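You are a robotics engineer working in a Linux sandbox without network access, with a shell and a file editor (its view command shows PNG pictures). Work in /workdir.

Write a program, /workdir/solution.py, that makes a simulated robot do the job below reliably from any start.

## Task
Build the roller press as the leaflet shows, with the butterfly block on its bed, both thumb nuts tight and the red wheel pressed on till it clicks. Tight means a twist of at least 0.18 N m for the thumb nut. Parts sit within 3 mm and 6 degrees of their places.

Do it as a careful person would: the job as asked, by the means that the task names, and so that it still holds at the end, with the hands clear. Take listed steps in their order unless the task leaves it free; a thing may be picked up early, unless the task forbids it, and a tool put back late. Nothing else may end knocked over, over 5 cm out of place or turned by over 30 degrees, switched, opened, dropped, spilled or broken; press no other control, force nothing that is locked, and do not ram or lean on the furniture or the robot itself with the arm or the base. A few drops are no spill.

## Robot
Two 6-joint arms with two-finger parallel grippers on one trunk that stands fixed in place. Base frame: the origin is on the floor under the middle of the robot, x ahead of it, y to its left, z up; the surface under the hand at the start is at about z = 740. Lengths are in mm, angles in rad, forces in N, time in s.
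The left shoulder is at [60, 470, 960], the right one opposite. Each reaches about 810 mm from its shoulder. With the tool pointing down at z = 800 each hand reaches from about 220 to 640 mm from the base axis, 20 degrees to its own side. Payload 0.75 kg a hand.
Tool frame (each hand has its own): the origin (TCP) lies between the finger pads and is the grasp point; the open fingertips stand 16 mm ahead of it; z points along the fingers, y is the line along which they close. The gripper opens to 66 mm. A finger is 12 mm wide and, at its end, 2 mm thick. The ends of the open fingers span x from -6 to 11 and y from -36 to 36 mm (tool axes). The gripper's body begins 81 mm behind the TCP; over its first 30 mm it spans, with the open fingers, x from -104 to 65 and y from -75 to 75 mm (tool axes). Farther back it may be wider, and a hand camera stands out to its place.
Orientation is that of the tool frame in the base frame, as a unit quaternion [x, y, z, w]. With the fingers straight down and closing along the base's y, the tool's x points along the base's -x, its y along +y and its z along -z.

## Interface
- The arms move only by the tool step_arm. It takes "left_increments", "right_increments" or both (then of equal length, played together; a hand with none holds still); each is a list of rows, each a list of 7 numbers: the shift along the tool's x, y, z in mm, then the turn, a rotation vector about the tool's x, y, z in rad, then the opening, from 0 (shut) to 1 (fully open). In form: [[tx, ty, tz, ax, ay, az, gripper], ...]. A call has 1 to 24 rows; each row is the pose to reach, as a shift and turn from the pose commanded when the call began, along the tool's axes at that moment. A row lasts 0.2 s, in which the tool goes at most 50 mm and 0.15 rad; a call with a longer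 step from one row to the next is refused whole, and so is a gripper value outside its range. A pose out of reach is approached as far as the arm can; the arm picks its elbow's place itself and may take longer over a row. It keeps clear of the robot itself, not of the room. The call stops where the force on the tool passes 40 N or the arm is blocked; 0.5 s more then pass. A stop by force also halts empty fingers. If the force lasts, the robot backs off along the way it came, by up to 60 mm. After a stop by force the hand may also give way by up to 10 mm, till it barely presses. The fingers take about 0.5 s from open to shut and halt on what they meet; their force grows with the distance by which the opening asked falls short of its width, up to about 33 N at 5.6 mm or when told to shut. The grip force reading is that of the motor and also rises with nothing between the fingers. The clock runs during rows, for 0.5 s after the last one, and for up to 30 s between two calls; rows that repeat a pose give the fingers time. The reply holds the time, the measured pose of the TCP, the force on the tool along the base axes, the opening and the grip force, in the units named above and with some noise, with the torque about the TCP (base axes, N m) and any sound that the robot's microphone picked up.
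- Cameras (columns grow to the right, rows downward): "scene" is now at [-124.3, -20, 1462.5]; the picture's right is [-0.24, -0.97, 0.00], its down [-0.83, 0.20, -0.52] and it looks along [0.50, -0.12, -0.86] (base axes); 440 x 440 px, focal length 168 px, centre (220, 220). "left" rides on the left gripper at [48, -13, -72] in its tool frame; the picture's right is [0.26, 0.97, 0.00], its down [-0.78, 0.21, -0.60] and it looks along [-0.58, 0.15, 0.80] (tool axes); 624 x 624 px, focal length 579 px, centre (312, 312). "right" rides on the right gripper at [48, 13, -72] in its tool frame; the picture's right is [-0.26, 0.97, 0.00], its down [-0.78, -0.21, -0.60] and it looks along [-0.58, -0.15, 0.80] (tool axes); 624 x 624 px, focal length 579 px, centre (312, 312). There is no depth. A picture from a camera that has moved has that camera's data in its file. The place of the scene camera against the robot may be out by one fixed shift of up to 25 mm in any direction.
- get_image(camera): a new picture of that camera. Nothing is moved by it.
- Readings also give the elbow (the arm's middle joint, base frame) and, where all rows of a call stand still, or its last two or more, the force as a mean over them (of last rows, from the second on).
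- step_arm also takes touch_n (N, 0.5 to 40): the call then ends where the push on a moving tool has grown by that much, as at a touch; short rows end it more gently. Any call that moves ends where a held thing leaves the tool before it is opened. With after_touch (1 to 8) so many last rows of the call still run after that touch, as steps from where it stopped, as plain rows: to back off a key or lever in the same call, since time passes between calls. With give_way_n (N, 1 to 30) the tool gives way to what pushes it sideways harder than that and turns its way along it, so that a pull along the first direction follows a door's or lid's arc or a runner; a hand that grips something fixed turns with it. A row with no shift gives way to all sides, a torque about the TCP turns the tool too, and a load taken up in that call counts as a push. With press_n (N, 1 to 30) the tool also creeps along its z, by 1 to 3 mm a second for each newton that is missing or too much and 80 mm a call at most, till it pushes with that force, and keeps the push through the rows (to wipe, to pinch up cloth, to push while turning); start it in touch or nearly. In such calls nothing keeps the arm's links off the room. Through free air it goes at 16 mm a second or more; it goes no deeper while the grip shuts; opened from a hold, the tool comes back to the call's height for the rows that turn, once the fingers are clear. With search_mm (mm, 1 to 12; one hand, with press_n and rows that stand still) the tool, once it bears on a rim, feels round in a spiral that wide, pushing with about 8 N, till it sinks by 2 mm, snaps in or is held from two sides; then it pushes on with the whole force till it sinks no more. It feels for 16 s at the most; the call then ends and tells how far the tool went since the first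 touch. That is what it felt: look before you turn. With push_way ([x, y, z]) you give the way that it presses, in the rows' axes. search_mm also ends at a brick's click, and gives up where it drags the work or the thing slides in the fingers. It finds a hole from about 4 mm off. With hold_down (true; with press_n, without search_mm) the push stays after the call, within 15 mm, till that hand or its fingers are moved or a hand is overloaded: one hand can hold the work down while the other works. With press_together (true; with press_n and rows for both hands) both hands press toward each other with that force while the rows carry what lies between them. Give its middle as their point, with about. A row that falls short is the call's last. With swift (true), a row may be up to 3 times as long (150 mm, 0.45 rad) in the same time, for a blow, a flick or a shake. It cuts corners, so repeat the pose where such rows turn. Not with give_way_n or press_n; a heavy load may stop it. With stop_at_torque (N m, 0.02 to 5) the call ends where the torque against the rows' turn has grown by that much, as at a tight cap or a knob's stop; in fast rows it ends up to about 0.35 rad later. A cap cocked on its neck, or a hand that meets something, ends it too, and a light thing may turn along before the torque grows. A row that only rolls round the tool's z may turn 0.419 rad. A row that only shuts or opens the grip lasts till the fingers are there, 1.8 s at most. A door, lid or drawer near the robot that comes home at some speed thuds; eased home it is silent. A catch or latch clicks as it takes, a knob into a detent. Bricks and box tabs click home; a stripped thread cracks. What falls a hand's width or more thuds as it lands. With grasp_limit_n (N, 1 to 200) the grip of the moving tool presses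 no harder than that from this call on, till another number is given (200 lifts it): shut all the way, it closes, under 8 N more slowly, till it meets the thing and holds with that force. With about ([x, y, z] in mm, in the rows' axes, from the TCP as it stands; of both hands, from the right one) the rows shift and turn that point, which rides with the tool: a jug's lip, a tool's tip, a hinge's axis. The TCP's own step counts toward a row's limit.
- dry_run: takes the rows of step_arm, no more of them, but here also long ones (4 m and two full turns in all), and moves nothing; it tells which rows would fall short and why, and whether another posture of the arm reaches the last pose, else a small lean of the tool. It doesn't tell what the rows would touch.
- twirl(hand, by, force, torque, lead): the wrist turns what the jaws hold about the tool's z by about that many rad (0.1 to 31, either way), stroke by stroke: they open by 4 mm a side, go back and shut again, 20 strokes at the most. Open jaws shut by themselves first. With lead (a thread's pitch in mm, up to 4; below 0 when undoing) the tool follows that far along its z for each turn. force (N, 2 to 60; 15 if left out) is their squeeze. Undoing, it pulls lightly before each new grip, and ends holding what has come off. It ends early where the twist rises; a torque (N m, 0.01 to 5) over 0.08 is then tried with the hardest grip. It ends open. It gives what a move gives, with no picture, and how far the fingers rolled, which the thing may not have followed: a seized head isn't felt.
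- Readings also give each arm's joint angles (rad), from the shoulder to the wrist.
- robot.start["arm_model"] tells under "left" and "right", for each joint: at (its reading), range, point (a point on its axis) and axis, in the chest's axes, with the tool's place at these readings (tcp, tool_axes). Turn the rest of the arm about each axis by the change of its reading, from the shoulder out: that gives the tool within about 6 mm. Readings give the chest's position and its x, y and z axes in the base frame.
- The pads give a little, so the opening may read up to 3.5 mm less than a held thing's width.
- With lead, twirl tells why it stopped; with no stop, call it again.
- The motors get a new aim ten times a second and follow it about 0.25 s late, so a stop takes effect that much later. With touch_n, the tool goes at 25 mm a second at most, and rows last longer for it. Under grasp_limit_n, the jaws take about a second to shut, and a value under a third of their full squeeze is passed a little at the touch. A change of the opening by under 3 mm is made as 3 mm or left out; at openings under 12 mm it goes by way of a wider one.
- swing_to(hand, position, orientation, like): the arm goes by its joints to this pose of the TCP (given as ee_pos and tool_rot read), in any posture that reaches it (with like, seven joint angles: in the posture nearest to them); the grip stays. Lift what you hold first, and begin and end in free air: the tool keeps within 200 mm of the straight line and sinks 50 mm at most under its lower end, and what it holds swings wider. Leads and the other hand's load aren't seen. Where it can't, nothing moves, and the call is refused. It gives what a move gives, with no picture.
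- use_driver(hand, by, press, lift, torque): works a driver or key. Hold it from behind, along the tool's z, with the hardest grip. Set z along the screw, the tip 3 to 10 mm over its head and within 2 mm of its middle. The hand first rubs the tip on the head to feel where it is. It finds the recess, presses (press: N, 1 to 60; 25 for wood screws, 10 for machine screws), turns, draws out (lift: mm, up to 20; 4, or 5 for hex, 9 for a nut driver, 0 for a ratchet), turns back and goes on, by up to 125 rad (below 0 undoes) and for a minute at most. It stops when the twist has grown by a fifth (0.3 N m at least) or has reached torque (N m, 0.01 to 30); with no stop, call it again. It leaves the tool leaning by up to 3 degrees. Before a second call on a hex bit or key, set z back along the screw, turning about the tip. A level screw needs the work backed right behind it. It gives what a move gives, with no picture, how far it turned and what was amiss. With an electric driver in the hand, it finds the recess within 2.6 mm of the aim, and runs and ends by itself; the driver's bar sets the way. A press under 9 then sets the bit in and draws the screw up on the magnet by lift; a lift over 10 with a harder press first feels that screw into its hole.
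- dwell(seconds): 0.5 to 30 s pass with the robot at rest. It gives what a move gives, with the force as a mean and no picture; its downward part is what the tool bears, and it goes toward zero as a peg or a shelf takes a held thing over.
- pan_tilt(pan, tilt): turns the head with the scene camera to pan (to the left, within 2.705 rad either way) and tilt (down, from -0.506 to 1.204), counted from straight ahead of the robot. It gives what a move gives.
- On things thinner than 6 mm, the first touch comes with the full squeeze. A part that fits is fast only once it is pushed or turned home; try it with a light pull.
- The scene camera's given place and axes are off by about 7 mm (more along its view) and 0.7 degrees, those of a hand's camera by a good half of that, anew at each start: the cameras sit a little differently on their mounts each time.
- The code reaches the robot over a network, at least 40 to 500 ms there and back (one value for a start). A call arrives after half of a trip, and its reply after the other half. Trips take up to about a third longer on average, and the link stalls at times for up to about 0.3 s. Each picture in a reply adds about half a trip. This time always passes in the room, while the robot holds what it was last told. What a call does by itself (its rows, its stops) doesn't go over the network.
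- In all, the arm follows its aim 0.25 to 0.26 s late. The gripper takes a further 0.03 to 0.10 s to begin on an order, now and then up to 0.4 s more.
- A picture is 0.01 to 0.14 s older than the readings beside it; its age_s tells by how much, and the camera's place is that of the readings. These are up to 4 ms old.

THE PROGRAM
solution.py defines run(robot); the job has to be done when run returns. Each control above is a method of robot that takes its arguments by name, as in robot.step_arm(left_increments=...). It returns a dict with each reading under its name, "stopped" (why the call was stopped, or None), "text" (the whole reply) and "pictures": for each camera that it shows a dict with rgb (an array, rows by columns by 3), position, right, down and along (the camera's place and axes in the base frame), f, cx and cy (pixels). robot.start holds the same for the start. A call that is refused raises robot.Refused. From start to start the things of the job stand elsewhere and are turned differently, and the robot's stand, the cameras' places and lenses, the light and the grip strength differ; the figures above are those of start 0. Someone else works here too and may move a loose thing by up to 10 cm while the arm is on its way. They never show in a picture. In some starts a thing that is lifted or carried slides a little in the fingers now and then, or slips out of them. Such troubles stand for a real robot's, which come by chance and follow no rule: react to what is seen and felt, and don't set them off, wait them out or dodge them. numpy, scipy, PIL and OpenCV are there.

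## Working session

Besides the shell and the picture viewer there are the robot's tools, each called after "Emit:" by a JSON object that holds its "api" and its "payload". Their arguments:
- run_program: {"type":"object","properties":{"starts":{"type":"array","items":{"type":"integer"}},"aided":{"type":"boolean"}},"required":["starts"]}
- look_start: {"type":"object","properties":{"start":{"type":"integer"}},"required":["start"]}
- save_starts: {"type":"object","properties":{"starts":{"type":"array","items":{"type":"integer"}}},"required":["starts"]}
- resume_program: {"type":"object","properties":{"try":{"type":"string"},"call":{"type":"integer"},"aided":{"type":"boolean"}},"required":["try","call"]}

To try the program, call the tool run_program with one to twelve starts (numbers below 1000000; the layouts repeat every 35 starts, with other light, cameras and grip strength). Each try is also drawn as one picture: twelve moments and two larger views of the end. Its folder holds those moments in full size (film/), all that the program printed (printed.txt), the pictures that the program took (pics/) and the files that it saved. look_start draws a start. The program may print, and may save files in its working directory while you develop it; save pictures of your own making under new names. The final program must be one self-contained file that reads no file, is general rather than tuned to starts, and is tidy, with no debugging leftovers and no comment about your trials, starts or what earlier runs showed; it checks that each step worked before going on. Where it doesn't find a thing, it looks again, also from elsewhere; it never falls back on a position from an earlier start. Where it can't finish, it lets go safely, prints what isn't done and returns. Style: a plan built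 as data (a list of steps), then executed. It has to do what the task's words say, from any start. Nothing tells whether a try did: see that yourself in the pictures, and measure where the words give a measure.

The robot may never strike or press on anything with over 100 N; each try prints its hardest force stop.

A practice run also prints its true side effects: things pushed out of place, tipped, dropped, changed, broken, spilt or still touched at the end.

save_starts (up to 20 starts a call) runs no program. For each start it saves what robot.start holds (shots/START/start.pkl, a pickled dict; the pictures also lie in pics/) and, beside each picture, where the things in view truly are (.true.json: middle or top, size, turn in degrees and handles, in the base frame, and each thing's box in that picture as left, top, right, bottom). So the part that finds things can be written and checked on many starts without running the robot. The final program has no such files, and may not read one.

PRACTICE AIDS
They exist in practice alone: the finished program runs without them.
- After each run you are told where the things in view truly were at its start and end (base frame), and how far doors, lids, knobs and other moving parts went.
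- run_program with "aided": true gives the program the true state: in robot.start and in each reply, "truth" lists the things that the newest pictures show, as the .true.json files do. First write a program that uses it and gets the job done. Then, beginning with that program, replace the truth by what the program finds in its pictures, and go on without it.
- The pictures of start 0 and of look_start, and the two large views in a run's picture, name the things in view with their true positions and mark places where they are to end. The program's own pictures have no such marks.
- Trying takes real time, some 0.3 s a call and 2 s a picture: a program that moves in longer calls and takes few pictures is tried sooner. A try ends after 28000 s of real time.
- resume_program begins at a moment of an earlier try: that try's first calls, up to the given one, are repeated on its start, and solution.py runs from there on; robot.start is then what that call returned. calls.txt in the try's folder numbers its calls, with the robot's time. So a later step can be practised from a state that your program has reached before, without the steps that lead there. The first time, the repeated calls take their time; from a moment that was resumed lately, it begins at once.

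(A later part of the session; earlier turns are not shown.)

```bash
cd /workdir/dev; cat reach.py layout.py
```

```text
from world import *

SLAB = Solid([box(-400, 1400, -1200, 1200, TABLE - 200, TABLE)], 2000)
SHELF = Solid([box(0, 500, 0, 600, -100, 310)], 25)
SWEEP = Solid([prism(circle(115, n=12), 2, -160, -75)], 25)
HAND_OUTLINE = np.insert(np.vstack([*finger_pieces(), *palm_pieces(-1, 1)]), 3, 1, axis=1)
BACK_OFF = 45.0
HOVER = 14.0
STROKE = 2.8


class Room:
    """A set of obstacles, and the tool poses among them that have led to trouble."""

    def __init__(self, obstacles, snags=()):
        self.snags = snags
        self.obstacles = [(solid, T, inv(T)) for solid, T in obstacles]
        self.backs = np.array([back for _, _, back in self.obstacles])
        self.low, self.high = np.array([(solid.low, solid.high) for solid, _ in obstacles]).transpose(1, 0, 2)

    def gap(self, movers, limit):
        """How near the movers come to an obstacle, or limit if that is less."""
        for solid, T in movers:
            middle = (self.backs @ T @ np.append(solid.middle, 1))[:, :3]
            apart = np.linalg.norm(middle - middle.clip(self.low, self.high), axis=1) - solid.radius
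            for k in np.flatnonzero(apart < limit):
                other, _, back = self.obstacles[k]
                M = back @ T
                limit = other.nearest(apply(M, solid.probes), limit)
                limit = solid.nearest(apply(inv(M), other.probes), limit)
                if limit <= 0:
                    return 0.0
        return limit


def obstacles(world, *but):
    """The table, the robot's own plate, the shelf to the left of the table, and the things."""
    furniture = [(SLAB, np.eye(4)), (ROBOT_PLATE, np.eye(4)), (SHELF, pose((*world.middle() + (35, 465), TABLE)))]
    return furniture + [(thing.shape, thing.pose()) for thing in world.real() if thing not in but]


def room_in(world, *but, also=()):
    return Room(obstacles(world, *but) + list(also), world.snags)


def strain(q):
    """How awkward postures are: stretched out, near a joint's end, or out of reach (inf)."""
    stretched = np.maximum(0.95 - q[..., 2], 0) / 0.25
    cramped = np.maximum(0.25 - np.minimum(q - LOWEST, HIGHEST - q), 0) / 0.12
    return np.where(q[..., 2] > 0.42, stretched ** 2 + (cramped ** 2).sum(-1), np.inf)


def off_robot(tools):
    """Whether a hand in these poses keeps off the robot's own plate."""
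    x, z = np.moveaxis(tools[..., [0, 2], :] @ HAND_OUTLINE.T, -2, 0)
    return ((x > ROBOT_PLATE.high[0]) | (z > ROBOT_PLATE.high[2])).all(-1)


class Grasp:
    """Where the tool is in a thing's frame while it holds it."""

    def __init__(self, T, width, cost=0.0):
        self.T, self.width, self.cost = T, width, cost


@functools.cache
def grasps(kind):
    """The grasps of a kind in which nothing but the pads touch it."""
    leans = range(-40, 41, 20) if kind is NUT else range(-140, 141, 10) if kind in (BEARING, PRESSER) else range(-70, 71, 10)
    itself, found = Room([(kind.shape, np.eye(4))]), []
    for (across, width, point, cost), flip, lean in itertools.product(kind.pinches, (0, 180), leans):
        dip = 5 * (abs(np.sin(np.radians(lean))) + np.cos(np.radians(lean)) - 1)
        R = rot("z", 90 * (1 - across) + flip) @ DOWN @ rot("y", lean)
        T = pose(np.add(point, (0, 0, dip)), R) @ inv(PAD)
        if all(itself.gap(hand_solids(T @ pose((0, 0, -back)), width + 6), 2) >= 2 for back in (0, 15, 30, 45)):
            found.append(Grasp(T, width, cost + (lean / 35) ** 2))
    return found


class Berth:
    """A place at which a thing is taken up or put down, with the ways in which a hand can do so.

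    The thing moves along way over the length of travel; the open hand moves along its fingers."""

    def __init__(self, kind, T, way, travel, room, spare, only=None):
        self.kind, self.T, self.room, self.spare, self.grasps = kind, T, room, spare, only or grasps(kind)
        self.way, self.travel = np.array(way, float), travel
        self.options = [(grasp, T @ twin @ grasp.T) for grasp in self.grasps for twin in kind.twins]
        self.index = np.repeat(np.arange(len(self.grasps)), len(kind.twins))
        self.tools = np.array([tool for _, tool in self.options])
        self.stations = np.stack([self.tools @ pose((0, 0, -BACK_OFF)), self.tools, shifted(self.tools, self.way * travel)], 1)
        self.crowding = np.where(self.tools[:, 2, 2] < -0.25, np.nan, np.inf)
        self.chosen, self.shunned = {}, np.zeros(len(self.options))
        for snag in room.snags:
            self.shunned += 3 * (np.linalg.norm((self.tools - snag)[:, :3] / (0.6, 0.6, 0.6, 40), axis=(1, 2)) < 1)

    def serving(self, only):
        """The same berth for these grasps."""
        return self if only is self.grasps else type(self)(self.kind, self.T, self.way, self.travel, self.room, self.spare, only)

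    def twin(self, k):
        return self.kind.twins[k % len(self.kind.twins)]

    def opening(self, k):
        return min(self.options[k][0].width + self.spare, OPEN)

    def tightness(self, k):
        """The cost of the hand's coming close to other things with option k."""
        if np.isnan(self.crowding[k]):
            grasp, tool = self.options[k]
            sweep = [(tool @ pose((0, 0, -back)), self.opening(k)) for back in np.linspace(0, BACK_OFF, 4)]
            sweep += [(shifted(tool, self.way * up), grasp.width) for up in np.arange(self.travel, 0, -15)]
            gap = 6.0
            for T, opening in sweep:
                gap = gap and self.room.gap(hand_solids(T, opening), gap)
            self.crowding[k] = ((6 - gap) / 3) ** 2 if gap > 0.9 else np.inf
        return self.crowding[k]

    def strains(self, arm, frames=np.eye(4), wanted=True):
        """The arm's strain for each option that is wanted, with the berth put into each of the frames."""
        live = np.flatnonzero((self.crowding != np.inf) & wanted)
        tools = frames[..., None, None, :, :] @ self.stations[live]
        q = arm.joints(tools, rough=True)
        costs = np.full(frames.shape[:-2] + (len(self.options),), np.inf)
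        steady = (abs(q - q[..., 1:2, :]).max((-1, -2)) < 1) & off_robot(tools[..., 1:, :, :]).all(-1)
        costs[..., live] = np.where(steady, self.effort(q, live) + self.shunned[live], np.inf)
        return costs

    def effort(self, q, live):
        return strain(q) @ (0.2, 0.4, 0.4)

    def best(self, arm):
        """For each grasp, the cheapest option and its cost."""
        if arm not in self.chosen:
            costs = self.strains(arm).reshape(-1, len(self.kind.twins))
            for g, row in enumerate(costs):
                least = np.inf
                for k in np.argsort(row):
                    row[k] = row[k] + self.tightness(g * len(row) + k) if row[k] < least - 0.3 else np.inf
                    least = min(least, row[k])
            self.chosen[arm] = np.arange(len(costs)) * costs.shape[1] + costs.argmin(1), costs.min(1)
        return self.chosen[arm]

    def costs_in(self, arms, frames, given):
        """The least cost in each of the frames, over the arms and over the grasps that have a cost given."""
        costs = []
        for arm, prior in zip(arms, given):
            prior = (prior + np.array([grasp.cost for grasp in self.grasps]))[self.index]
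            own = np.full(len(prior), np.inf)
            for k in np.argsort(prior):
                if prior[k] < own.min() + 4:
                    own[k] = prior[k] + self.tightness(k)
            costs.append((self.strains(arm, frames, own < own.min() + 4) + own).min(1))
        return np.min(costs, axis=0)

    def costs(self, arms):
        return [self.best(arm)[1] for arm in arms]


class Thread(Berth):
    """A nut's berth: the hand has to stand along the rod, best wound back for a long first stroke."""

    def effort(self, q, live):
        upright = self.tools[live, :3, 2] @ self.way < -0.975
        return np.where(upright, super().effort(q, live) + 0.5 * abs(q[..., 1, 5] + STROKE), np.inf)


class Shaft(Berth):
    """The wheel's berth: the hand has to lean away from the press, where the other hand will hold it."""

    def effort(self, q, live):
        lean = -self.tools[live, :3, 2] @ self.way
        return np.where(lean > 0.26, super().effort(q, live) + 7 * np.maximum(0.6 - lean, 0), np.inf)


class Anywhere(Berth):
    """Stands in for a berth that is yet to be chosen, and so counts as within easy reach."""

    def strains(self, arm):
        return np.where(self.crowding == np.inf, np.inf, 0)


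class Hold:
    """Stands in for the berth of a thing that is in a hand already: only the grasp that it is held by will do."""

    def __init__(self, thing):
        self.arm, self.grasps = thing.carrier, [Grasp(inv(thing.place.value), thing.carrier.width + 0.8)]

    def best(self, arm):
        return [0], np.array([0 if arm is self.arm else np.inf])

    def costs(self, arms):
        return [self.best(arm)[1] for arm in arms]


class Carry:
    """The easiest way for one of the arms to take a thing from one berth to another in one grip."""

    def __init__(self, thing, pick, place, arms):
        self.thing, self.pick, self.place = thing, pick, place.serving(pick.grasps)
        costs = np.add(pick.costs(arms), self.place.costs(arms)) + [grasp.cost for grasp in pick.grasps]
        a, g = np.unravel_index(costs.argmin(), costs.shape)
        self.cost, self.arm = costs[a, g], arms[a]
        self.taking, self.putting = pick.best(self.arm)[0][g], self.place.best(self.arm)[0][g]


def movers(arm, q, held):
    """The parts of an arm that may meet something, with what it holds."""
    solids = arm_solids(arm, q)[:4]
    return solids + [(thing.shape, solids[2][1] @ thing.place.value) for thing in held]


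def route(arm, goal, room, held, margin=18.0):
    """A clear way to the goal, as three paths of joint angles: up and out, across, and in. None if there is none."""

    @functools.cache
    def clear(a, b, need):
        count = int(abs(np.subtract(b, a)) @ (600, 600, 450, 200, 250, 120) / 25) + 2
        stations = np.random.default_rng(0).permutation(np.linspace(a, b, count))
        return all(room.gap(movers(arm, q, held), need) >= need for q in stations)

    def open_path(path, need):
        return all(clear(tuple(a), tuple(b), need) for a, b in zip(path, path[1:]))

    def ways_out(q):
        T, gap = arm.tool(q), room.gap(movers(arm, q, held), margin)
        home = unit((arm.shoulder - T)[:3, 3] * (1, 1, 0))
        leans = np.array([0 * home, 0.6 * home, 0.7 * unit(T[:3, 3] * (-1, -1, 0)), -T[:3, 2] / max(-T[2, 2], 0.5) * (1, 1, 0)])
        ways = [np.array([q])]
        for first in range(len(leans)):
            way = ways[0]
            for _ in range(6):
                higher = arm.joints(np.array([shifted(arm.tool(way[-1]), 30 * (lean + UP)) for lean in np.roll(leans, -first, 0)]))
                free = (up for up in higher if abs(up - way[-1]).max() < 0.5 and open_path([way[-1], up], 0.6 * gap - 0.5))
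                way = np.vstack([way, *itertools.islice(free, 1)])
                ways.append(way)
        return {way.round(3).tobytes(): way for way in ways}.values()

    legs = [(out, np.array([out[-1], *over, back[-1]]), back[::-1]) for out, back, over
            in itertools.product(ways_out(arm.q), ways_out(goal), ([], [parked(arm)]))]
    legs.sort(key=lambda paths: np.linalg.norm(np.diff(np.vstack(paths), axis=0)[:, :3], axis=1).sum())
    for need in (margin, margin / 2, margin / 4):
        for paths in legs:
            if all(clear(end, end, need) for end in map(tuple, paths[1])) and open_path(paths[1], need):
                return [path[1:] for path in paths]
    return None


def parked(arm):
    return arm.joints(pose((290, 0.9 * arm.shoulder[1, 3], 1020), DOWN))


def views(arm, focus, bearings, slopes, distances):
    """The joints and the camera poses at which an arm's camera looks at the focus."""
    ahead = np.degrees(np.arctan2(*(focus - arm.shoulder[:3, 3])[1::-1]))
    turns = Rotation.from_euler("ZY", [(ahead + b, s) for b in bearings for s in slopes], degrees=True).as_matrix()
    cameras = np.array([pose(focus - d * R[:, 0], R[:, [1, 2, 0]]) for R in turns for d in distances])
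    q = arm.joints(cameras @ inv(arm.lens.value))
    easy = strain(q) < 3
    return q[easy], cameras[easy]
from reach import *

LIFT = 22.0


def detour_cost(kind):
    """What it counts that a thing is put down on its way; big things find room less readily."""
    return 7 + kind.shape.radius / 7


def pick_berth(world, thing, *gone):
    if thing.carrier in world.arms:
        return Hold(thing)
    sunk = max(TABLE - apply(thing.pose(), thing.shape.corners)[:, 2].min(), 0)
    return Berth(thing.kind, shifted(thing.pose(), (0, 0, sunk)), UP, LIFT, room_in(world, thing, *gone), 10)


def berth_in_press(kind, T, way, travel, room):
    return {NUT: Thread, WHEEL: Shaft}.get(kind, Berth)(kind, T, way, travel, room, 7)


def place_berth(step, frame, room):
    way, short = frame[:3, :3] @ step.way, step.short + 1
    return berth_in_press(step.kind, shifted(frame @ step.place, way * short), way, step.travel + HOVER - short, room)


def site_costs(world, base, steps, pressing, sites):
    """How much trouble the arms would have with the steps to come, for each pose of the base. The pressing ones must be in reach."""
    built, gone, costs = [(BASE.shape, np.eye(4)), (SLAB, pose((0, 0, -base.pose()[2, 3])))], [base], 0
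    for step in steps:
        if step.thing is None:
            place = place_berth(step, np.eye(4), Room(built))
            loose = [thing for thing in world.of(step.kind) if thing.carrier is None and thing not in gone]
            things = sorted(loose, key=lambda thing: thing.middle()[0])[:1]
            detour = place.costs_in(world.arms, sites, (0, 0)) + detour_cost(step.kind)
            direct = [place.costs_in(world.arms, sites, pick_berth(world, thing, *gone).costs(world.arms)) for thing in things]
            costs += np.min([detour, *direct], axis=0, initial=90 if step in pressing else 35)
            gone += things
        built.append((step.kind.shape, step.place))
    return costs


def choose_site(world, base, steps, pressing, price):
    """The pose near the table's front edge at which the base is built on best; None if that saves less than a price."""
    here, (x, y) = base.pose(), world.middle()
    ys, yaws = np.arange(-45, 96, 10) + y, np.add.outer((90, 270), np.arange(-27, 28, 9)).ravel()
    sites = np.array([pose((x, b, here[2, 3]), rot("z", yaw)) for b in ys for yaw in yaws])
    sites[:, 0, 3] = [max(x + world.overhang(site) - 2, 305) for site in sites]
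    nudged = [shifted(here, (4, side, 0)) for side in (-5, 5)]
    costs, stay = np.split(site_costs(world, base, steps, pressing, np.vstack([sites, nudged])), [-2])
    costs = uniform_filter(costs.reshape(len(ys), 2, -1), (3, 1, 3), mode="nearest").ravel()
    costs += 8 * sites[:, 0, 0] ** 2 + np.degrees(np.arccos((sites[:, :3, 0] @ here[:3, 0]).clip(-1, 1))) / 25
    stay = stay.mean() + 100 * (world.overhang(here) > 10 or abs(here[0, 0]) > 0.55)
    others = [thing for thing in world.real() if thing is not base and thing.carrier is None]
    boards = Room([(thing.shape, thing.pose()) for thing in others])
    parts = Room([(thing.shape, thing.pose()) for thing in others if thing.kind is not BOARD])
    for k in np.argsort(costs)[:np.sum(costs + price < stay + 8 * here[0, 0] ** 2)]:
        if boards.gap([(BASE.shape, sites[k])], 8) >= 8 and parts.gap([(BASE.shape, sites[k])], 25) >= 25:
            return sites[k]
    return None


def free_spots(world, thing, T):
    """Frames between the arms, on the table or on a board, in which a thing of the pose T lies clear of the others."""
    edge, yaws = world.middle()[0] - 200, np.radians(range(0, 1 if thing.kind is NUT else 360, 20))
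    frames = np.vstack([hinge(2, yaws, (x, y, TABLE)) for x in np.arange(max(edge + 25, 240), 560, 20) for y in range(-260, 261, 20)])
    corners = apply(T, thing.shape.corners)[:, :2]
    sides = [np.linspace(low, high, int((high - low) / 20) + 2) for low, high in zip(corners.min(0), corners.max(0))]
    feet = np.array([(x, y, 0, 1) for x, y in itertools.product(*sides)]) @ frames.transpose(0, 2, 1)
    clear = (feet[..., 0] > edge + 3).all(1)
    others = [apply(other.pose(), other.shape.corners) for other in world.real() if other is not thing and other.kind is not BOARD]
    for corners in others + world.stands:
        outline = ConvexHull(corners[:, :2]).equations
        clear[clear] = (feet[clear][..., [0, 1, 3]] @ outline.T).max(2).min(1) > 18
    for board in world.of(BOARD):
        outside = (abs(feet @ inv(board.pose())[:2].T) - board.shape.high[:2]).max(2)
        clear &= (outside.max(1) < -5) | (outside.min(1) > 6)
        frames[outside.max(1) < 0, 2, 3] += board.shape.high[2]
    return frames[clear]


def resting(kind, lie, lift=0, sort=Berth):
    """The berth of a kind that lies in a given way on a bare top, or so many mm above it, with its middle over the origin."""
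    corners = kind.shape.corners @ lie.T
    T = pose(-(lie @ kind.shape.middle) * (1, 1, 0) - (0, 0, corners[:, 2].min() - lift), lie)
    return sort(kind, T, UP, LIFT, Room([(SLAB, pose((0, 0, -TABLE)))]), 10)


def relay(world, thing, pick, spot, *onward):
    """The cost of a detour by way of a spot on the table, from which the thing can go on to the berths given, and its first carry."""
    frames, room, best = free_spots(world, thing, spot.T), room_in(world, thing), (np.inf, None)
    if len(frames):
        costs = sum(spot.serving(berth.grasps).costs_in(world.arms, frames, berth.costs(world.arms)) for berth in (pick, *onward))
        for _ in range(12):
            k = costs.argmin()
            if costs[k] >= best[0] - 0.5:
                break
            real = Berth(thing.kind, frames[k] @ spot.T, UP, LIFT, room, 10)
            carries = [Carry(thing, pick, real, world.arms), *(Carry(thing, real, place, world.arms) for place in onward)]
            best = cheapest([best, (sum(carry.cost for carry in carries), carries[0])])
            costs += 3 * (np.linalg.norm(frames[:, :3, 3] - frames[k, :3, 3], axis=1) < 30)
    return best


def cheapest(choices):
    return min([(np.inf, None), *choices], key=lambda choice: choice[0])


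def next_carry(world, things, place):
    """The carry with which one of the things is best begun on its way to a place; None if there is none."""
    kind, direct = place.kind, [Carry(thing, pick_berth(world, thing), place, world.arms) for thing in things]
    best = cheapest((carry.cost, carry) for carry in direct)
    if best[0] > detour_cost(kind):
        cost, carry = cheapest(relay(world, carry.thing, carry.pick, resting(kind, UPRIGHT), place) for carry in direct)
        best = cheapest([best, (cost + detour_cost(kind) - 3, carry)])
    if best[1] is None:
        standing = resting(kind, UPRIGHT, sort=Anywhere)
        best = cheapest(relay(world, carry.thing, carry.pick, resting(kind, lie), standing) for carry in direct for lie in kind.lies)
    return best[1]


def lay_down(world, thing):
    """The carry that puts a held thing down somewhere, in any way; None if there is none."""
    carries = (cheapest(relay(world, thing, Hold(thing), resting(thing.kind, lie, lift)) for lie in thing.kind.lies)[1]
               for lift in (0, 5, 11))
    return next(filter(None, carries), None)
```

```bash
cd /workdir/dev; cat fakeworld.py; (timeout 500 python3 flow.py 0 7 26 > /tmp/f1.txt 2>&1 &  timeout 500 python3 flow.py 30 11 2 > /tmp/f2.txt 2>&1; wait); cat /tmp/f1.txt /tmp/f2.txt
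```

```text
from dv import *
from layout import *
from truth import *
def world_of(i):
    B=fake(pickle.load(open(f'/workdir/shots/{i}/start.pkl','rb')));W=World(B.belief,B.arms);o=origin(i)
    T=truth(i)
    def add(k,P): t=Thing(k,B.belief,P,spread(1,1));t.credit=1;W.things.append(t)
    ch=[t for t in T if t['name']=='slotted cheek'][0];yl=ch['yaw']
    for t in T:
        k=kind_of(t['name'])
        if k is None or k is WHEEL: continue
        R=rot('z',yl if k in(DRIVE,ROLLER) else t['yaw'])
        if t['tilt']>60 and k is PRESSER: R=rot('z',t['yaw'])@rot('y',90)
        P=pose(t['centre']-R@k.shape.middle,R)
        if k.rocks: P[2,3]=max(P[2,3],740)+(3 if 4<t['tilt']<60 else 0)
        add(k,P)
    top=W.of(ROLLER)[0].pose()
    add(WHEEL,top@pose((124,-5,10)))
    add(BOARD,top@pose((40,55,-21),rot('z',90)));add(BOARD,pose((o[0],o[1]-280,740)));add(LEAFLET,pose((o[0]+190,o[1]+30,740)))
    return B,W
Traceback (most recent call last):
  File "/workdir/dev/flow.py", line 52, in <module>
    S=Job(R);S.body,S.world,S.belief,S.clock=B,W,B.belief,0
  File "/workdir/dev/job.py", line 14, in __init__
    self.steps, self.base, self.drags, self.eyes = leaflet_steps(), None, 0, []
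                                                   ~~~~~~~~~~~~~^^
  File "/workdir/dev/parts.py", line 169, in leaflet_steps
    cheeks = [Step(CHEEK, (x, 0, 8), 12) for x in (47, -47)]
              ~~~~^^^^^^^^^^^^^^^^^^^^^^
  File "/workdir/dev/parts.py", line 163, in __init__
    self.host, self.bite, self.ledge, self.play, self.ending, self.under = host, bite, ledge, spread(*play), ending, under
                                                                                              ^^^^^^
NameError: name 'spread' is not defined
Traceback (most recent call last):
  File "/workdir/dev/flow.py", line 52, in <module>
    S=Job(R);S.body,S.world,S.belief,S.clock=B,W,B.belief,0
  File "/workdir/dev/job.py", line 14, in __init__
    self.steps, self.base, self.drags, self.eyes = leaflet_steps(), None, 0, []
                                                   ~~~~~~~~~~~~~^^
  File "/workdir/dev/parts.py", line 169, in leaflet_steps
    cheeks = [Step(CHEEK, (x, 0, 8), 12) for x in (47, -47)]
              ~~~~^^^^^^^^^^^^^^^^^^^^^^
  File "/workdir/dev/parts.py", line 163, in __init__
    self.host, self.bite, self.ledge, self.play, self.ending, self.under = host, bite, ledge, spread(*play), ending, under
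                                                                                              ^^^^^^
NameError: name 'spread' is not defined
```

```bash
cd /workdir/dev; head -3 geo.py belief.py arm.py shape.py parts.py sight.py world.py; grep -n "def spread" -A4 *.py; cat arm.py
```

```text
==> geo.py <==
import functools
import itertools


==> belief.py <==
from geo import *



==> arm.py <==
from belief import *

LINKS = ((2, (0, 0, 0)), (1, (0, 0, 0)), (1, (59.54, 0, 300)), (2, (0, 0, 300)), (1, (0, 0, 0)), (2, (0, 0, 199.8)))

==> shape.py <==
from geo import *



==> parts.py <==
from shape import *

UP = (0, 0, 1)

==> sight.py <==
from parts import *
from belief import *


==> world.py <==
from sight import *
from arm import *

belief.py:57:def spread(mm, degrees):
belief.py-58-    return np.r_[np.broadcast_to(mm, 3), np.radians(np.broadcast_to(degrees, 3))]
from belief import *

LINKS = ((2, (0, 0, 0)), (1, (0, 0, 0)), (1, (59.54, 0, 300)), (2, (0, 0, 300)), (1, (0, 0, 0)), (2, (0, 0, 199.8)))
LOWEST = np.array([-2.95, -1.75, 0.1, -2.95, 0.2, -2.95])
HIGHEST = np.array([2.95, 1.2, 3.0, 2.95, 2.15, 2.95])
STIFFNESS = np.array([68, 240, 210, 70, 35, 8])
NIMBLE = np.array([0.15, 0, 0.05, 1, 1, 0])
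OPEN = 66.0
DOWN = np.diag([-1.0, 1.0, -1.0])
PAD = pose((4.2, 0, 10))


def chain(q):
    """The frames of the six joints, seen from the shoulder; the last is the tool's."""
    frames = [np.eye(4)]
    for (axis, at), angle in zip(LINKS, np.moveaxis(q, -1, 0)):
        frames.append(frames[-1] @ hinge(axis, angle, at))
    return frames[1:]


def unchain(T):
    """The joints for tool poses seen from the shoulder; nan where they are out of reach."""
    (side, _, upper), lower, hand = LINKS[2][1], LINKS[3][1][2], LINKS[5][1][2]
    x, y, z = np.moveaxis(T[..., :3, 3] - hand * T[..., :3, 2], -1, 0)
    span, crank = np.hypot(side, upper), np.arctan2(side, upper)
    cosine = (x * x + y * y + z * z - span ** 2 - lower ** 2) / (2 * span * lower)
    bend = np.arccos(np.where(abs(cosine) < 0.995, cosine, np.nan))
    waist = np.arctan2(y, x)
    rise = np.arctan2(np.hypot(x, y), z) - np.arctan2(lower * np.sin(bend), span + lower * np.cos(bend))
    M = hinge(1, -rise - bend) @ hinge(2, -waist) @ T
    return np.stack([waist, rise - crank, bend + crank, np.arctan2(M[..., 1, 2], M[..., 0, 2]),
                     np.arccos(np.clip(M[..., 2, 2], -1, 1)), np.arctan2(M[..., 2, 1], -M[..., 2, 0])], axis=-1)


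def weight_torque(q):
    """About how hard the arm's weight turns each joint, in N m."""
    f = np.stack(chain(q), axis=-3)
    at, axes = f[..., :3, 3], f[..., np.arange(6), :3, [axis for axis, _ in LINKS]]
    axes = np.moveaxis(axes, 0, -2)
    elbow, wrist, hand = at[..., 2:3, :], at[..., 3:4, :], at[..., 5:, :] - 120 * f[..., 5:, :3, 2]
    joint = np.arange(6)[:, None]
    lever = 0.8 * (elbow / 2 - at) * (joint < 2) + 0.8 * ((elbow + wrist) / 2 - at) * (joint < 3) + 0.9 * (hand - at)
    return 0.00981 * (lever[..., 0] * axes[..., 1] - lever[..., 1] * axes[..., 0])


def frame_of(picture):
    axes = np.c_[picture["right"], picture["down"], picture["along"]]
    return pose(picture["position"], Rotation.from_matrix(axes).as_matrix())


class Arm:
    """One arm: its readings, what the pictures have taught about it, and its motors' aim."""

    def __init__(self, name, belief, start):
        self.name, self.belief = name, belief
        self.signs = np.where(np.array([1, 0, 0, 1, 0, 1]) & (name == "left"), -1, 1)
        self.shoulder = pose(np.round(np.add(start["chest position"], start["arm_model"][name]["point"][1])))
        self.mount = belief.add(self.shoulder, spread(2, 0.3))
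        self.offsets = belief.add(np.zeros(6), np.radians([1.6] * 6))
        self.sag = belief.add(np.zeros(6), [0, 0.001, 0.002, 0.004, 0.004, 0])
        self.slack = belief.add(np.eye(4), self.SLACK)
        self.q = None
        self.read(start)
        lens = inv(self.shoulder @ chain(self.q)[-1]) @ frame_of(start["pictures"][name])
        self.lens = belief.add(lens, spread(4, 0.45))
        self.aim, self.way = self.q.copy(), np.zeros(6)
        self.opening, self.adrift = OPEN, True

    SLACK = spread(0.35, 0.08)

    def read(self, reply):
        """Joint angles from all that a reply tells: the places are finer than the angles."""
        q = np.delete(reply[self.name + "_joint angles"], 2) * self.signs
        f = [self.shoulder @ frame for frame in chain(q)]
        J = self._screws(f)
        rows = [np.eye(6) / 0.0006]
        errors = [np.zeros(6)]
        for key, link, moving in (("_ee_pos", 5, 6), ("_elbow", 2, 2)):
            rows.append((adjoint(pose(-f[link][:3, 3])) @ J)[:3] * (np.arange(6) < moving) / 0.12)
            errors.append((reply[self.name + key] - f[link][:3, 3]) / 0.12)
        q = q + np.linalg.lstsq(np.vstack(rows), np.hstack(errors), rcond=None)[0]
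        if self.q is not None:
            keep = np.exp(-0.05 - np.linalg.norm(q - self.q) / 0.6)
            self.belief.loosen(self.slack, self.SLACK * np.sqrt(1 - keep ** 2), keep)
            self.slack.value = twist(untwist(self.slack.value) * keep)
        self.q = q
        self.width = reply[self.name + "_gripper_width"]
        self.force = np.array(reply[self.name + "_ft_force"])
        self.twist = reply[self.name + "_torque"] @ f[5][:3, 2]

    @staticmethod
    def _screws(frames):
        return np.array([adjoint(frame)[:, 3 + axis] for frame, (axis, _) in zip(frames, LINKS)]).T

    def frames(self, q):
        """Where the joints truly are at these readings."""
        true = q + self.offsets.value + self.sag.value * weight_torque(q)
        return [self.mount.value @ frame for frame in chain(true)]

    def tool(self, q=None):
        return self.frames(self.q if q is None else q)[-1] @ self.slack.value

    def camera(self, q=None):
        return self.tool(q) @ self.lens.value

    def joints(self, T, rough=False):
        """The readings at which the tool truly has these poses; nan where it cannot."""
        q = unchain(inv(self.mount.value) @ T @ inv(self.slack.value)) - self.offsets.value
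        if not rough:
            q = q - self.sag.value * weight_torque(q - self.sag.value * weight_torque(q))
        return np.where(((q > LOWEST) & (q < HIGHEST)).all(-1, keepdims=True), q, np.nan)

    def pose(self):
        return self.tool()

    def doubt(self, q=None):
        """How the tool moves with each unknown."""
        q = self.q if q is None else q
        J = np.zeros((6, len(self.belief.cov)))
        J[:, self.mount.at] = adjoint(self.mount.value)
        J[:, self.offsets.at] = self._screws(self.frames(q))
        J[:, self.sag.at] = J[:, self.offsets.at] * weight_torque(q)
        J[:, self.slack.at] = adjoint(self.tool(q))
        return J

    def camera_doubt(self, q):
        J = self.doubt(q)
        J[:, self.lens.at] = adjoint(self.camera(q))
        return J

    def lead(self, q, way):
        """How far the aim must lie beyond the readings for each joint to creep this way."""
        load = weight_torque(q)
        friction = np.array([2.6, 2.4 + 1.48 * abs(load[1]), 6.3, 1.7, 2.8, 2.5])
        return (way * friction - load * (0, 2.63, 2.13, 12.7, 6.1, 0)) / 1000

    def lag(self):
        """How far the joints are held back by something else than their friction."""
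        slack = self.aim - self.q
        return slack - slack.clip(*np.sort([self.lead(self.q, way * np.ones(6)) for way in (-1, 1)], axis=0))

    def aims(self, path, load=0):
        """The aims that bring the readings along a path of joint angles, despite friction and a load."""
        last, aim, way, aims = self.q, self.aim, self.way, []
        for q in path:
            moves = abs(q - last) > 0.0002
            way = np.where(moves, np.sign(q - last), way)
            aim = np.where(moves, q + self.lead(q, way) + load, aim)
            last = np.where(moves, q, last)
            aims.append(aim)
        return aims, way

    def levers(self, q, point):
        """How a point of the tool moves with each joint."""
        return (adjoint(pose(-apply(self.tool(q), point))) @ self._screws(self.frames(q)))[:3]

    def pressing(self, q, force, rub=1):
        """The aim with which the pads, held back at these readings, press with a force, on top of a share of the friction."""
        give = force @ self.levers(q, PAD[:3, 3]) / 1000 / STIFFNESS
        return q + give + self.lead(q, rub * np.clip(give / 0.004, -1, 1))

    def at_ease(self):
        """The aim that pulls the joints neither way, so that they do not creep."""
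        return self.q + self.lead(self.q, 0)

    def swerve(self, q, point, by, way):
        """The turns of the light joints that shift a point of the tool across a way."""
        across = np.eye(3) - np.outer(way, way)
        return NIMBLE * np.linalg.lstsq(across @ self.levers(q, point) * NIMBLE, across @ by, rcond=1e-6)[0]

    def rows(self, aims, opening):
        start = inv(chain(self.aim)[-1])
        return [[*map(float, untwist(start @ chain(aim)[-1])), opening / OPEN] for aim in aims]


class Head:
    """The scene camera, which is left as it stands."""

    name, q = "scene", None

    def __init__(self, belief, start):
        self.belief = belief
        self.lens = belief.add(frame_of(start["pictures"]["scene"]), spread(15, 0.8))

    def camera(self, q=None):
        return self.lens.value

    def camera_doubt(self, q):
        J = np.zeros((6, len(self.belief.cov)))
        J[:, self.lens.at] = adjoint(self.lens.value)
        return J


def paced(path, speed):
    """Cuts a path of joint angles into rows that set off and arrive softly; speed is in mm a row."""
    path = np.array(path)
    fine = np.vstack([np.linspace(a, b, 12, endpoint=False) for a, b in zip(path, path[1:])] + [path[-1:]])
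    T = chain(fine)[-1]
    shift = np.linalg.norm(np.diff(T[:, :3, 3], axis=0), axis=1)
    turn = Rotation.from_matrix(T[:-1, :3, :3].transpose(0, 2, 1) @ T[1:, :3, :3]).magnitude()
    run = np.r_[0, np.cumsum(np.maximum(shift, turn * 290) + 1e-9)]
    steps, room = [], run[-1]
    while room > 0:
        steps.append(min(speed, 1.5 + 0.9 * (run[-1] - room), 8 + room / 2))
        room -= steps[-1]
    at = np.cumsum(steps[::-1]) * run[-1] / sum(steps)
    return np.array([np.interp(at, run, column) for column in fine.T]).T
```

```bash
cd /workdir/dev; sed -i '1s/.*/from shape import *\nfrom belief import */' parts.py; (timeout 550 python3 flow.py 0 7 26 > /tmp/f1.txt 2>&1 &  timeout 550 python3 flow.py 30 11 2 > /tmp/f2.txt 2>&1; wait); cat /tmp/f1.txt /tmp/f2.txt
```

```text
0 True r10 (370,-85,90) |ch l10 q0.80 |ch l30 q0.57 |be l0 r20 q0.65 |be l0 r30 q1.85 |dr l0 q0.74 |be l20 q0.89 |be l50 r20 q1.43 |be r20 q1.72 |bu r0 q1.12 |to l20 q0.78 |pr r0 q1.06 |pr r10 q1.66 |br r0 q1.29 |th r0 q1.02 |th r0 q1.54 r0 q1.06 r0 q1.58 |wh l20 q1.51 r30 q1.40 1432s cpu67
7 True r10 (329,-30,-81) |ch l20 q1.01 |ch l0 q1.15 |be l30 q0.52 |be l20 q0.92 |dr l0 q1.02 |be l10 q0.97 |be l20 q1.36 |be r20 q1.63 |bu r0 q1.44 |to l10 q1.07 |pr r20 q1.64 |pr r10 r50 r0 q0.88 |br r0 q1.20 |th r0 q1.42 |th r0 q0.84 r0 q1.46 l0 q1.34 |wh l20 r42 q2.06 l10 q2.01 1368s cpu66
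Trying again: the wheel does not sit right
Trying again: the wheel does not sit right
26 False r0 (305,-45,90) |ch l10 q1.05 |ch l30 q0.89 |be l10 r20 q0.91 |be l10 r20 q1.85 |dr l0 q0.60 |be l20 q1.09 |be l20 q0.60 |be r20 q1.08 |bu r0 q1.29 |to l20 q0.97 |pr r10 q1.06 |pr r10 q1.75 |br r0 q1.41 |th ? |th ? l0 q1.04 r0 q1.70 |wh l10 l42 q1.79 r0 q1.71 l42 q1.79 1078s cpu65
30 True r10 (327,-133,81) |ch l20 q0.83 |ch l0 r0 q1.86 |be l0 r30 q1.18 |be l0 r30 q2.06 |dr l30 r0 q1.43 |be l20 q0.61 |be l40 r0 q1.62 |be r20 q1.41 |bu r0 q1.58 |to l20 q0.82 |pr r10 q1.35 |pr r50 r10 q1.93 |br r0 q1.64 |th r0 q1.39 |th r0 q1.88 r0 q1.43 r0 q1.92 |wh l20 q1.33 r30 q1.20 1526s cpu77
11 True r0 (320,-29,90) |ch l0 q1.17 |ch l20 q0.99 |be l20 q0.76 |be l30 q0.77 |dr l0 q1.06 |be l0 q1.08 |be l20 q1.02 |be r0 q1.45 |bu r0 q1.01 |to l10 q1.05 |pr r0 q0.81 |pr r10 q1.53 |br r0 q1.12 |th r0 q0.72 |th r0 q1.45 l0 q1.32 r0 q1.49 |wh l33 q1.95 r20 q1.87 1258s cpu57
2 True l10 (320,-25,90) |ch l0 q1.23 |ch l10 q0.84 |be l20 q0.87 |be l30 q0.86 |dr l0 q0.93 |be l0 q1.15 |be l20 q1.10 |be r20 q1.54 |bu r40 r0 q1.00 |to l0 q0.92 |pr r0 q0.84 |pr r20 q1.62 |br r0 q1.15 |th r0 q0.75 |th r0 q1.48 l0 q1.38 r0 q1.52 |wh l30 q2.00 r20 q1.92 1345s cpu59
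```

```bash
cd /workdir/dev; cat world.py
```

```text
from sight import *
from arm import *

TABLE = 740.0
SHOVE = spread(6, 4)
ROBOT_PLATE = Solid([box(-400, 188, -900, 900, 600, 850)], 25)
FINGER = Solid(finger_pieces(), 2.5)
PALMS = {"left": Solid(palm_pieces(-1)), "right": Solid(palm_pieces(1)), "either": Solid(palm_pieces(-1, 1))}
FOREARM = Solid([prism(circle(38, n=8), 2, -20, 320)])
UPPER_ARM = Solid([np.vstack([box(-30, 30, -45, 45, 0, 10), box(-30, 90, -45, 45, 290, 335)])])


def hand_solids(tool, opening, name="either"):
    side = pose((0, opening / 2, 0))
    return [(FINGER, tool @ side), (FINGER, tool @ np.diag([1.0, -1, 1, 1]) @ side), (PALMS[name], tool)]


def arm_solids(arm, q=None):
    frames = arm.frames(arm.q if q is None else q)
    return hand_solids(frames[-1] @ arm.slack.value, arm.width, arm.name) + [(FOREARM, frames[2]), (UPPER_ARM, frames[1])]


def upright_cov(T, mm, degrees):
    """A doubt given along the room's axes, in the axes of the pose T."""
    A = adjoint(pose(R=T[:3, :3].T))
    return A @ np.diag(spread(mm, degrees) ** 2) @ A.T


def grip_cov(T, mm, degrees):
    """A doubt given about the fingers' pads, in the axes of a thing that has the pose T in the hand."""
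    A = adjoint(inv(T) @ PAD)
    return A @ np.diag(spread(mm, degrees) ** 2) @ A.T


class Thing:
    """A thing whose pose is known relative to what carries it: the table, a hand or the base."""

    def __init__(self, kind, belief, T, cov):
        self.kind, self.shape, self.belief = kind, kind.shape, belief
        self.carrier, self.place = None, belief.add(T, cov)
        self.credit, self.way_out, self.give = 0.0, np.array(UP), SHOVE
        self.width = self.opening = OPEN

    def pose(self):
        return self.place.value if self.carrier is None else self.carrier.pose() @ self.place.value

    def middle(self):
        return apply(self.pose(), self.shape.middle)

    def doubt(self):
        J = np.zeros((6, len(self.belief.cov))) if self.carrier is None else self.carrier.doubt()
        J[:, self.place.at] += adjoint(self.pose())
        return J

    def relative(self, frame):
        """How this thing moves against another thing or a hand with each unknown, in its own axes."""
        return adjoint(inv(self.pose())) @ (self.doubt() - (0 if frame is None else frame.doubt()))

    def hand_to(self, carrier):
        T = self.pose()
        self.belief.rebase(self.place, self.relative(carrier))
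        self.carrier, self.give = carrier, SHOVE
        self.place.value = T if carrier is None else inv(carrier.pose()) @ T

    def turn(self, twin):
        """Counts the thing as turned in a way that leaves it looking the same."""
        J = np.zeros((6, len(self.belief.cov)))
        J[:, self.place.at] = adjoint(inv(twin))
        self.belief.rebase(self.place, J)
        self.place.value = self.place.value @ twin

    def unsettle(self, mm, degrees):
        self.belief.loosen(self.place, upright_cov(self.pose(), mm, degrees))

    def slide(self, mm, degrees):
        """Adds doubt as to how a thing sits between the fingers."""
        self.belief.loosen(self.place, grip_cov(self.place.value, (mm, 0.4, mm), (0.6, degrees, 0.6)))

    def pin(self, frame, local, sigma):
        """Takes in that the thing has this pose in the frame, give or take sigma along its own axes."""
        error = untwist(inv(self.pose()) @ (local if frame is None else frame.pose() @ local))
        self.belief.impose(self.relative(frame), error, sigma)

    def lay_flat(self):
        T = self.pose()
        level = pose((*T[:2, 3], TABLE + 2 * (self.kind is BASE)), rot("z", yaw_of(T)))
        self.pin(None, level, spread((1e3, 1e3, 0.3), (0.05, 0.05, 1e3)))


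class World:
    """The things on the table, as the pictures show them."""

    def __init__(self, belief, arms):
        self.belief, self.arms, self.things = belief, arms, []
        self.missed, self.stands, self.snags = {}, [], []

    def of(self, kind):
        """The things of a kind, the best attested first."""
        return sorted((thing for thing in self.things if thing.kind is kind), key=lambda thing: -thing.credit)[:kind.count]

    def real(self):
        return [thing for thing in self.things if thing in self.of(thing.kind)]

    def picture(self, data, eye):
        back = inv(eye.camera())
        covers = [(ROBOT_PLATE, back, 0)]
        for arm in self.arms:
            J = adjoint(inv(arm.tool())) @ (arm.doubt() - eye.camera_doubt(eye.q))
            unsure = min(np.sqrt(np.trace((J @ self.belief.cov @ J.T)[:3, :3])), 10)
            covers += [(solid, back @ T, 0.5 + unsure) for solid, T in arm_solids(arm)[:2 if arm is eye else 5]]
        return Picture(data, eye, covers)

    def blockers(self, picture, but=None):
        back = inv(picture.pose())
        others = [thing for thing in self.real() if thing is not but and thing.kind is not BOARD and thing.credit > 0.3]
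        return picture.covers + [(thing.shape, back @ thing.pose(), 0.15) for thing in others]

    def sight_doubt(self, picture, thing):
        J = adjoint(inv(thing.pose())) @ (thing.doubt() - picture.eye.camera_doubt(picture.q))
        return J, J @ self.belief.cov @ J.T

    def fit(self, picture, thing, more=0):
        cov = self.sight_doubt(picture, thing)[1] + 3 * self.floor(picture, thing) + more
        known = thing.carrier is not None or thing.credit > 1
        return picture.fit(thing.shape, inv(picture.pose()) @ thing.pose(), cov, self.blockers(picture, thing), known=known)

    def learn(self, picture, thing, fit):
        J = self.sight_doubt(picture, thing)[0]
        trusted = thing.kind is BASE or thing.credit > 0.55 and not thing.kind.fixed
        self.belief.measure(J, fit.pull, fit.information, self.floor(picture, thing), None if trusted else thing.place)

    def floor(self, picture, thing):
        """How finely a pose can be told from a picture at best."""
        ray = apply(inv(thing.pose()), picture.pose()[:3, 3]) - thing.shape.middle
        mm = 0.25 * np.linalg.norm(ray) / picture.f + 2 * thing.kind.fixed
        cov = np.diag(spread(mm, 0.05 + 30 * mm / thing.shape.radius) ** 2)
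        cov[:3, :3] += np.outer(ray, ray) * max(0.15 / thing.shape.radius, 0.005 * (thing.kind is not BASE)) ** 2
        A = adjoint(pose(thing.shape.middle))
        return A @ cov @ A.T

    def match(self, picture, thing):
        """Fits a thing to a picture, also where it has shifted, and learns from the fit if it is a good one."""
        fit = self.fit(picture, thing)
        if fit and fit.share > (0.12 if thing.shape.radius > 70 else 0.3) and (fit.quality < 0.65 or fit.surprise > 25):
            if thing.carrier is picture.eye:
                fit = self.fit_slid(picture, thing, fit) or fit
            elif thing.carrier not in self.arms:
                fit = self.fit_shoved(picture, thing, fit) or fit
        if fit and thing.kind is BASE and thing.credit > 1 and fit.share > 0.25 and fit.edges < 0.3:
            fit = self.retrieve(picture, thing) or fit
        if fit and fit.good:
            self.learn(picture, thing, fit)
        return fit

    def fit_shoved(self, picture, thing, fit):
        """A clearly better fit, if there is one, of a thing that may have been shoved a little."""
        wide = self.fit(picture, thing, np.diag(thing.give ** 2))
        if wide is None or wide.verdict < max(fit.verdict + 0.12, 0.15):
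            return None
        self.belief.loosen(thing.place, thing.give)
        return wide

    def retrieve(self, picture, base):
        """A good fit, if there is one, of the base round about where it was, after it has been pushed far."""
        C, before, doubt = picture.pose(), base.pose(), ((9, 9, 0), (0, 0, 6))
        ray, near = apply(inv(C) @ before, BASE.patch), (0, -22, 22)
        guesses = [before @ pose((x, y, 0), rot("z", 0.6 * a)) for x, y, a in itertools.product(near, repeat=3)]
        finds = [C @ fit.T for fit in contenders(picture, BASE, [ray / ray[2]], picture.covers)]
        guesses += [pose((*T[:2, 3], before[2, 3]), rot("z", yaw_of(T))) for T in finds if T[:3, 0] @ before[:3, 0] > 0]

        def trial(T):
            base.place.value = T
            fit = self.fit(picture, base, upright_cov(T, *doubt))
            return fit.edges if fit and fit.good and fit.share > 0.15 else 0

        if trial(max(guesses, key=trial)) < 0.5:
            base.place.value = before
            return None
        base.unsettle(*doubt)
        return self.fit(picture, base)

    def fit_slid(self, picture, thing, fit):
        """A clearly better fit, if there is one, of a thing that may have swung or slid between the fingers."""
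        tool, hold, blockers = thing.carrier.tool(), thing.place.value, self.blockers(picture, thing)
        hand, cov = inv(picture.pose()) @ tool, self.sight_doubt(picture, thing)[1] + self.floor(picture, thing)
        guesses = [shifted(hold, -by * tool[2, :3] * (1, 0, 1)) for by in (0, 5, 10, 15)]
        guesses += [PAD @ pose(R=rot("y", angle)) @ inv(PAD) @ hold for angle in (-40, -25, -12, 12, 25, 40)]
        fits = [picture.fit(thing.shape, hand @ T, cov + grip_cov(T, (3, 0.5, 3), (0.5, 5, 0.5)), blockers, known=True) for T in guesses]
        best = max(filter(None, fits), key=lambda fit: fit.quality * min(fit.share, 0.5), default=None)
        if best is None or best.quality < max(0.48, fit.verdict + 0.6):
            return None
        change = untwist(inv(hand @ PAD) @ best.T @ inv(hold) @ PAD) * (1, 0, 1, 0, 1, 0)
        thing.place.value = PAD @ twist(change) @ inv(PAD) @ hold
        thing.slide(2, 3)
        return self.fit(picture, thing)

    def match_fingers(self, picture):
        """Learns from the hand's own fingertips how its camera sits. False if they are not made out."""
        arm, floor = picture.eye, np.diag(spread(0.15, 0.2) ** 2)
        tips = Shape(mirrored([finger_pieces()[0] + (0, arm.width / 2, 0)], 1), ["black"], step=1)
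        J = adjoint(inv(arm.tool())) @ (arm.doubt() - arm.camera_doubt(arm.q))
        cov, T = J @ self.belief.cov @ J.T + floor, inv(arm.lens.value)
        fits = [picture.fit(tips, T, cov, [], shifted(T, by)) for by in [(0, 0, 0), *4 * np.eye(3), *-4 * np.eye(3)]]
        fit = max(filter(None, fits), key=lambda fit: fit.edges, default=None)
        if fit is None or fit.edges < 0.6:
            return False
        self.belief.measure(J, fit.pull, fit.information, floor)
        return True

    def examine(self, picture, thing):
        """Fits a loose thing, and tries whether it lies in another way than was thought."""
        fit = self.match(picture, thing)
        doubtful = fit and fit.share > 0.6 and fit.quality < (0.7 if thing.kind.rocks else 0.4)
        if doubtful and thing.credit <= 1 and not thing.kind.fixed:
            fit = self.challenge(picture, thing, fit)
        if fit and fit.good and thing.kind is WHEEL:
            self.find_hole(picture, thing)
        return fit

    def find_hole(self, picture, wheel):
        """Tells the wheel's two faces apart by the dark hole in one of them."""
        T = inv(picture.pose()) @ wheel.pose()
        facing = unit(inv(T)[:3, 3])[0]
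        rings = apply(T, flat(np.vstack([circle(1.8, n=8), circle(9, n=8)]), 0, 9 * np.sign(facing)))
        if abs(facing) > 0.25 and picture.shows(rings, self.blockers(picture, wheel)).all():
            x, y = picture.pixels(rings).round().astype(int).T
            inner, outer = np.median(picture.rgb[y, x, 0].reshape(2, 8), axis=1)
            if (inner < 0.8 * outer) != (facing < 0):
                wheel.turn(pose(R=rot("z", 180)))

    def review(self, picture):
        """Checks the loose things against a picture and forgets those that have gone."""
        for thing in sorted(self.things, key=lambda thing: -thing.credit * thing.shape.radius):
            if thing.carrier is None:
                fit = self.examine(picture, thing)
                if fit and fit.share > 0.35 and thing.credit <= 1:
                    thing.credit = min(thing.credit + fit.share * fit.verdict, 1)
                if thing.credit < 0:
                    self.forget(thing)
                elif any(other.credit >= thing.credit for other in self.rivals(thing.kind, thing.pose()) if other is not thing):
                    self.things.remove(thing)

    def rivals(self, kind, T):
        return [thing for thing in self.things if thing.kind.fixed == kind.fixed and clash(thing, kind, T)]

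    def forget(self, thing):
        self.things.remove(thing)
        self.missed[thing.kind] = np.append(thing.middle()[:2], TABLE)

    def middle(self):
        """The middle of the work area, between the two boards."""
        marks = [board.middle()[:2] - (0, np.copysign(280, board.middle()[1])) for board in self.of(BOARD)]
        marks = marks or [base.middle()[:2] for base in self.of(BASE)] or [self.arms[0].shoulder[:2, 3] * (1, 0) + (400, 0)]
        return np.mean(marks, axis=0)

    def overhang(self, T):
        """How far the base, in this pose, sticks out over the table's front edge."""
        return self.middle()[0] - 200 - apply(T, BASE.shape.corners)[:, 0].min()

    def on_table(self, point):
        behind = [apply(inv(leaflet.pose()), point) for leaflet in self.of(LEAFLET)]
        return 200 < point[0] < 950 and abs(point[1]) < 750 and not any(x > -10 and abs(y) < 220 for x, y, _ in behind)

    def search(self, picture, kind, tries=8):
        """Looks all over a picture for things of a kind that are not known yet."""
        C, blockers = picture.pose(), self.blockers(picture)

        def wanted(ray):
            point = meets(C, ray, kind.height)
            return self.on_table(point) and picture.shows(apply(inv(C), [point]), [(solid, T, 2) for solid, T, _ in blockers])[0]

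        reach = np.linalg.norm(meets(C, np.array([0, 0, 1]), kind.height) - C[:3, 3])
        rays = itertools.islice(picture.blobs(kind.paint, kind.girth * picture.f / reach, wanted), tries)
        for fit in contenders(picture, kind, rays, blockers):
            if fit.share > 0.45 and fit.quality > 0.5 and self.on_table(apply(C @ fit.T, kind.shape.middle)):
                self.adopt(picture, kind, fit)

    def challenge(self, picture, thing, fit):
        """Tries whether a loose thing lies in quite another way than was thought; gives the better fit."""
        ray = apply(inv(picture.pose()) @ thing.pose(), thing.kind.patch)
        for rival in contenders(picture, thing.kind, [ray / ray[2]], self.blockers(picture, thing))[:1]:
            unlike = min(shape_gap(thing.shape, rival.T @ twin, fit.T) for twin in thing.kind.twins) > 0.22
            if unlike and rival.quality > max(fit.quality + 0.05, 0.5):
                self.settle(picture, thing, rival)
                return rival
        return fit

    def settle(self, picture, thing, fit):
        """Forgets where a thing was, and takes it to rest on the table as the fit has it."""
        T = picture.pose() @ fit.T
        rest = shifted(T, (0, 0, TABLE + thing.kind.rise(T) - apply(T, thing.shape.middle)[2]))
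        thing.carrier, thing.place.value = None, rest
        self.belief.loosen(thing.place, upright_cov(T, (60, 60, 5), 20), keep=0)
        fit.pull = fit.information @ untwist(inv(rest) @ T)
        thing.credit = 0.0
        self.learn(picture, thing, fit)
        thing.credit = fit.share * fit.verdict
        if thing.kind is BOARD:
            thing.lay_flat()

    def adopt(self, picture, kind, fit):
        """Takes a find for a thing, unless a better one fills that space."""
        T, credit = picture.pose() @ fit.T, fit.share * fit.verdict
        rivals = self.rivals(kind, T)
        if any(thing.credit >= credit for thing in rivals):
            return
        thing = Thing(kind, self.belief, T, np.zeros(6))
        self.settle(picture, thing, fit)
        self.things = [other for other in self.things if other not in rivals] + [thing]
        if kind is WHEEL:
            self.find_hole(picture, thing)


def meets(camera, ray, height):
    """Where a camera's ray comes down to a height over the table."""
    way = camera[:3, :3] @ ray
    return camera[:3, 3] + way * (TABLE + height - camera[2, 3]) / min(way[2], -0.05)


def contenders(picture, kind, rays, blockers):
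    """The fits of a kind that rests on the table near these rays, the best first."""
    C, shape, guesses, fits = picture.pose(), kind.shape, [], []
    for ray in rays:
        patches = [apply(T, kind.patch) for T in kind.stances]
        poses = inv(C) @ [shifted(T, meets(C, ray, patch[2]) - patch) for T, patch in zip(kind.stances, patches)]
        guesses += picture.scan(shape, poses, [1 if T[2, 2] > 0.8 else 0.85 for T in kind.stances])
    guesses = [T for score, T in sorted(guesses, key=lambda guess: -guess[0])[:4 + 3 * kind.count] if score > 0.12]
    guesses += [T @ pose(R=rot("z", 180)) for T in guesses[:2] if not (kind.same_turned or kind.fixed or kind is NUT)]
    for T in guesses:
        middle = apply(T, shape.middle)
        T = shifted(C @ T, meets(C, middle, kind.rise(C @ T)) - apply(C, middle))
        cov = upright_cov(T, 4 + shape.radius / 25, (8, 8, 8) if kind.rocks else (2.5, 2.5, 6))
        fits.append(picture.fit(shape, inv(C) @ T, cov, blockers))
    return sorted(filter(None, fits), key=lambda fit: -fit.share * fit.verdict)


def clash(thing, kind, T):
    """Whether a thing of this kind at T would stand in much the same place as the thing."""
    A = inv(thing.pose()) @ T
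    if kind.fixed:
        return kind is thing.kind and np.linalg.norm(A[:2, 3]) < 260
    inside = [(a.distance(apply(M, b.spots)) < 2).mean() for a, b, M in ((thing.shape, kind.shape, A), (kind.shape, thing.shape, inv(A)))]
    return max(inside) > 0.25
```

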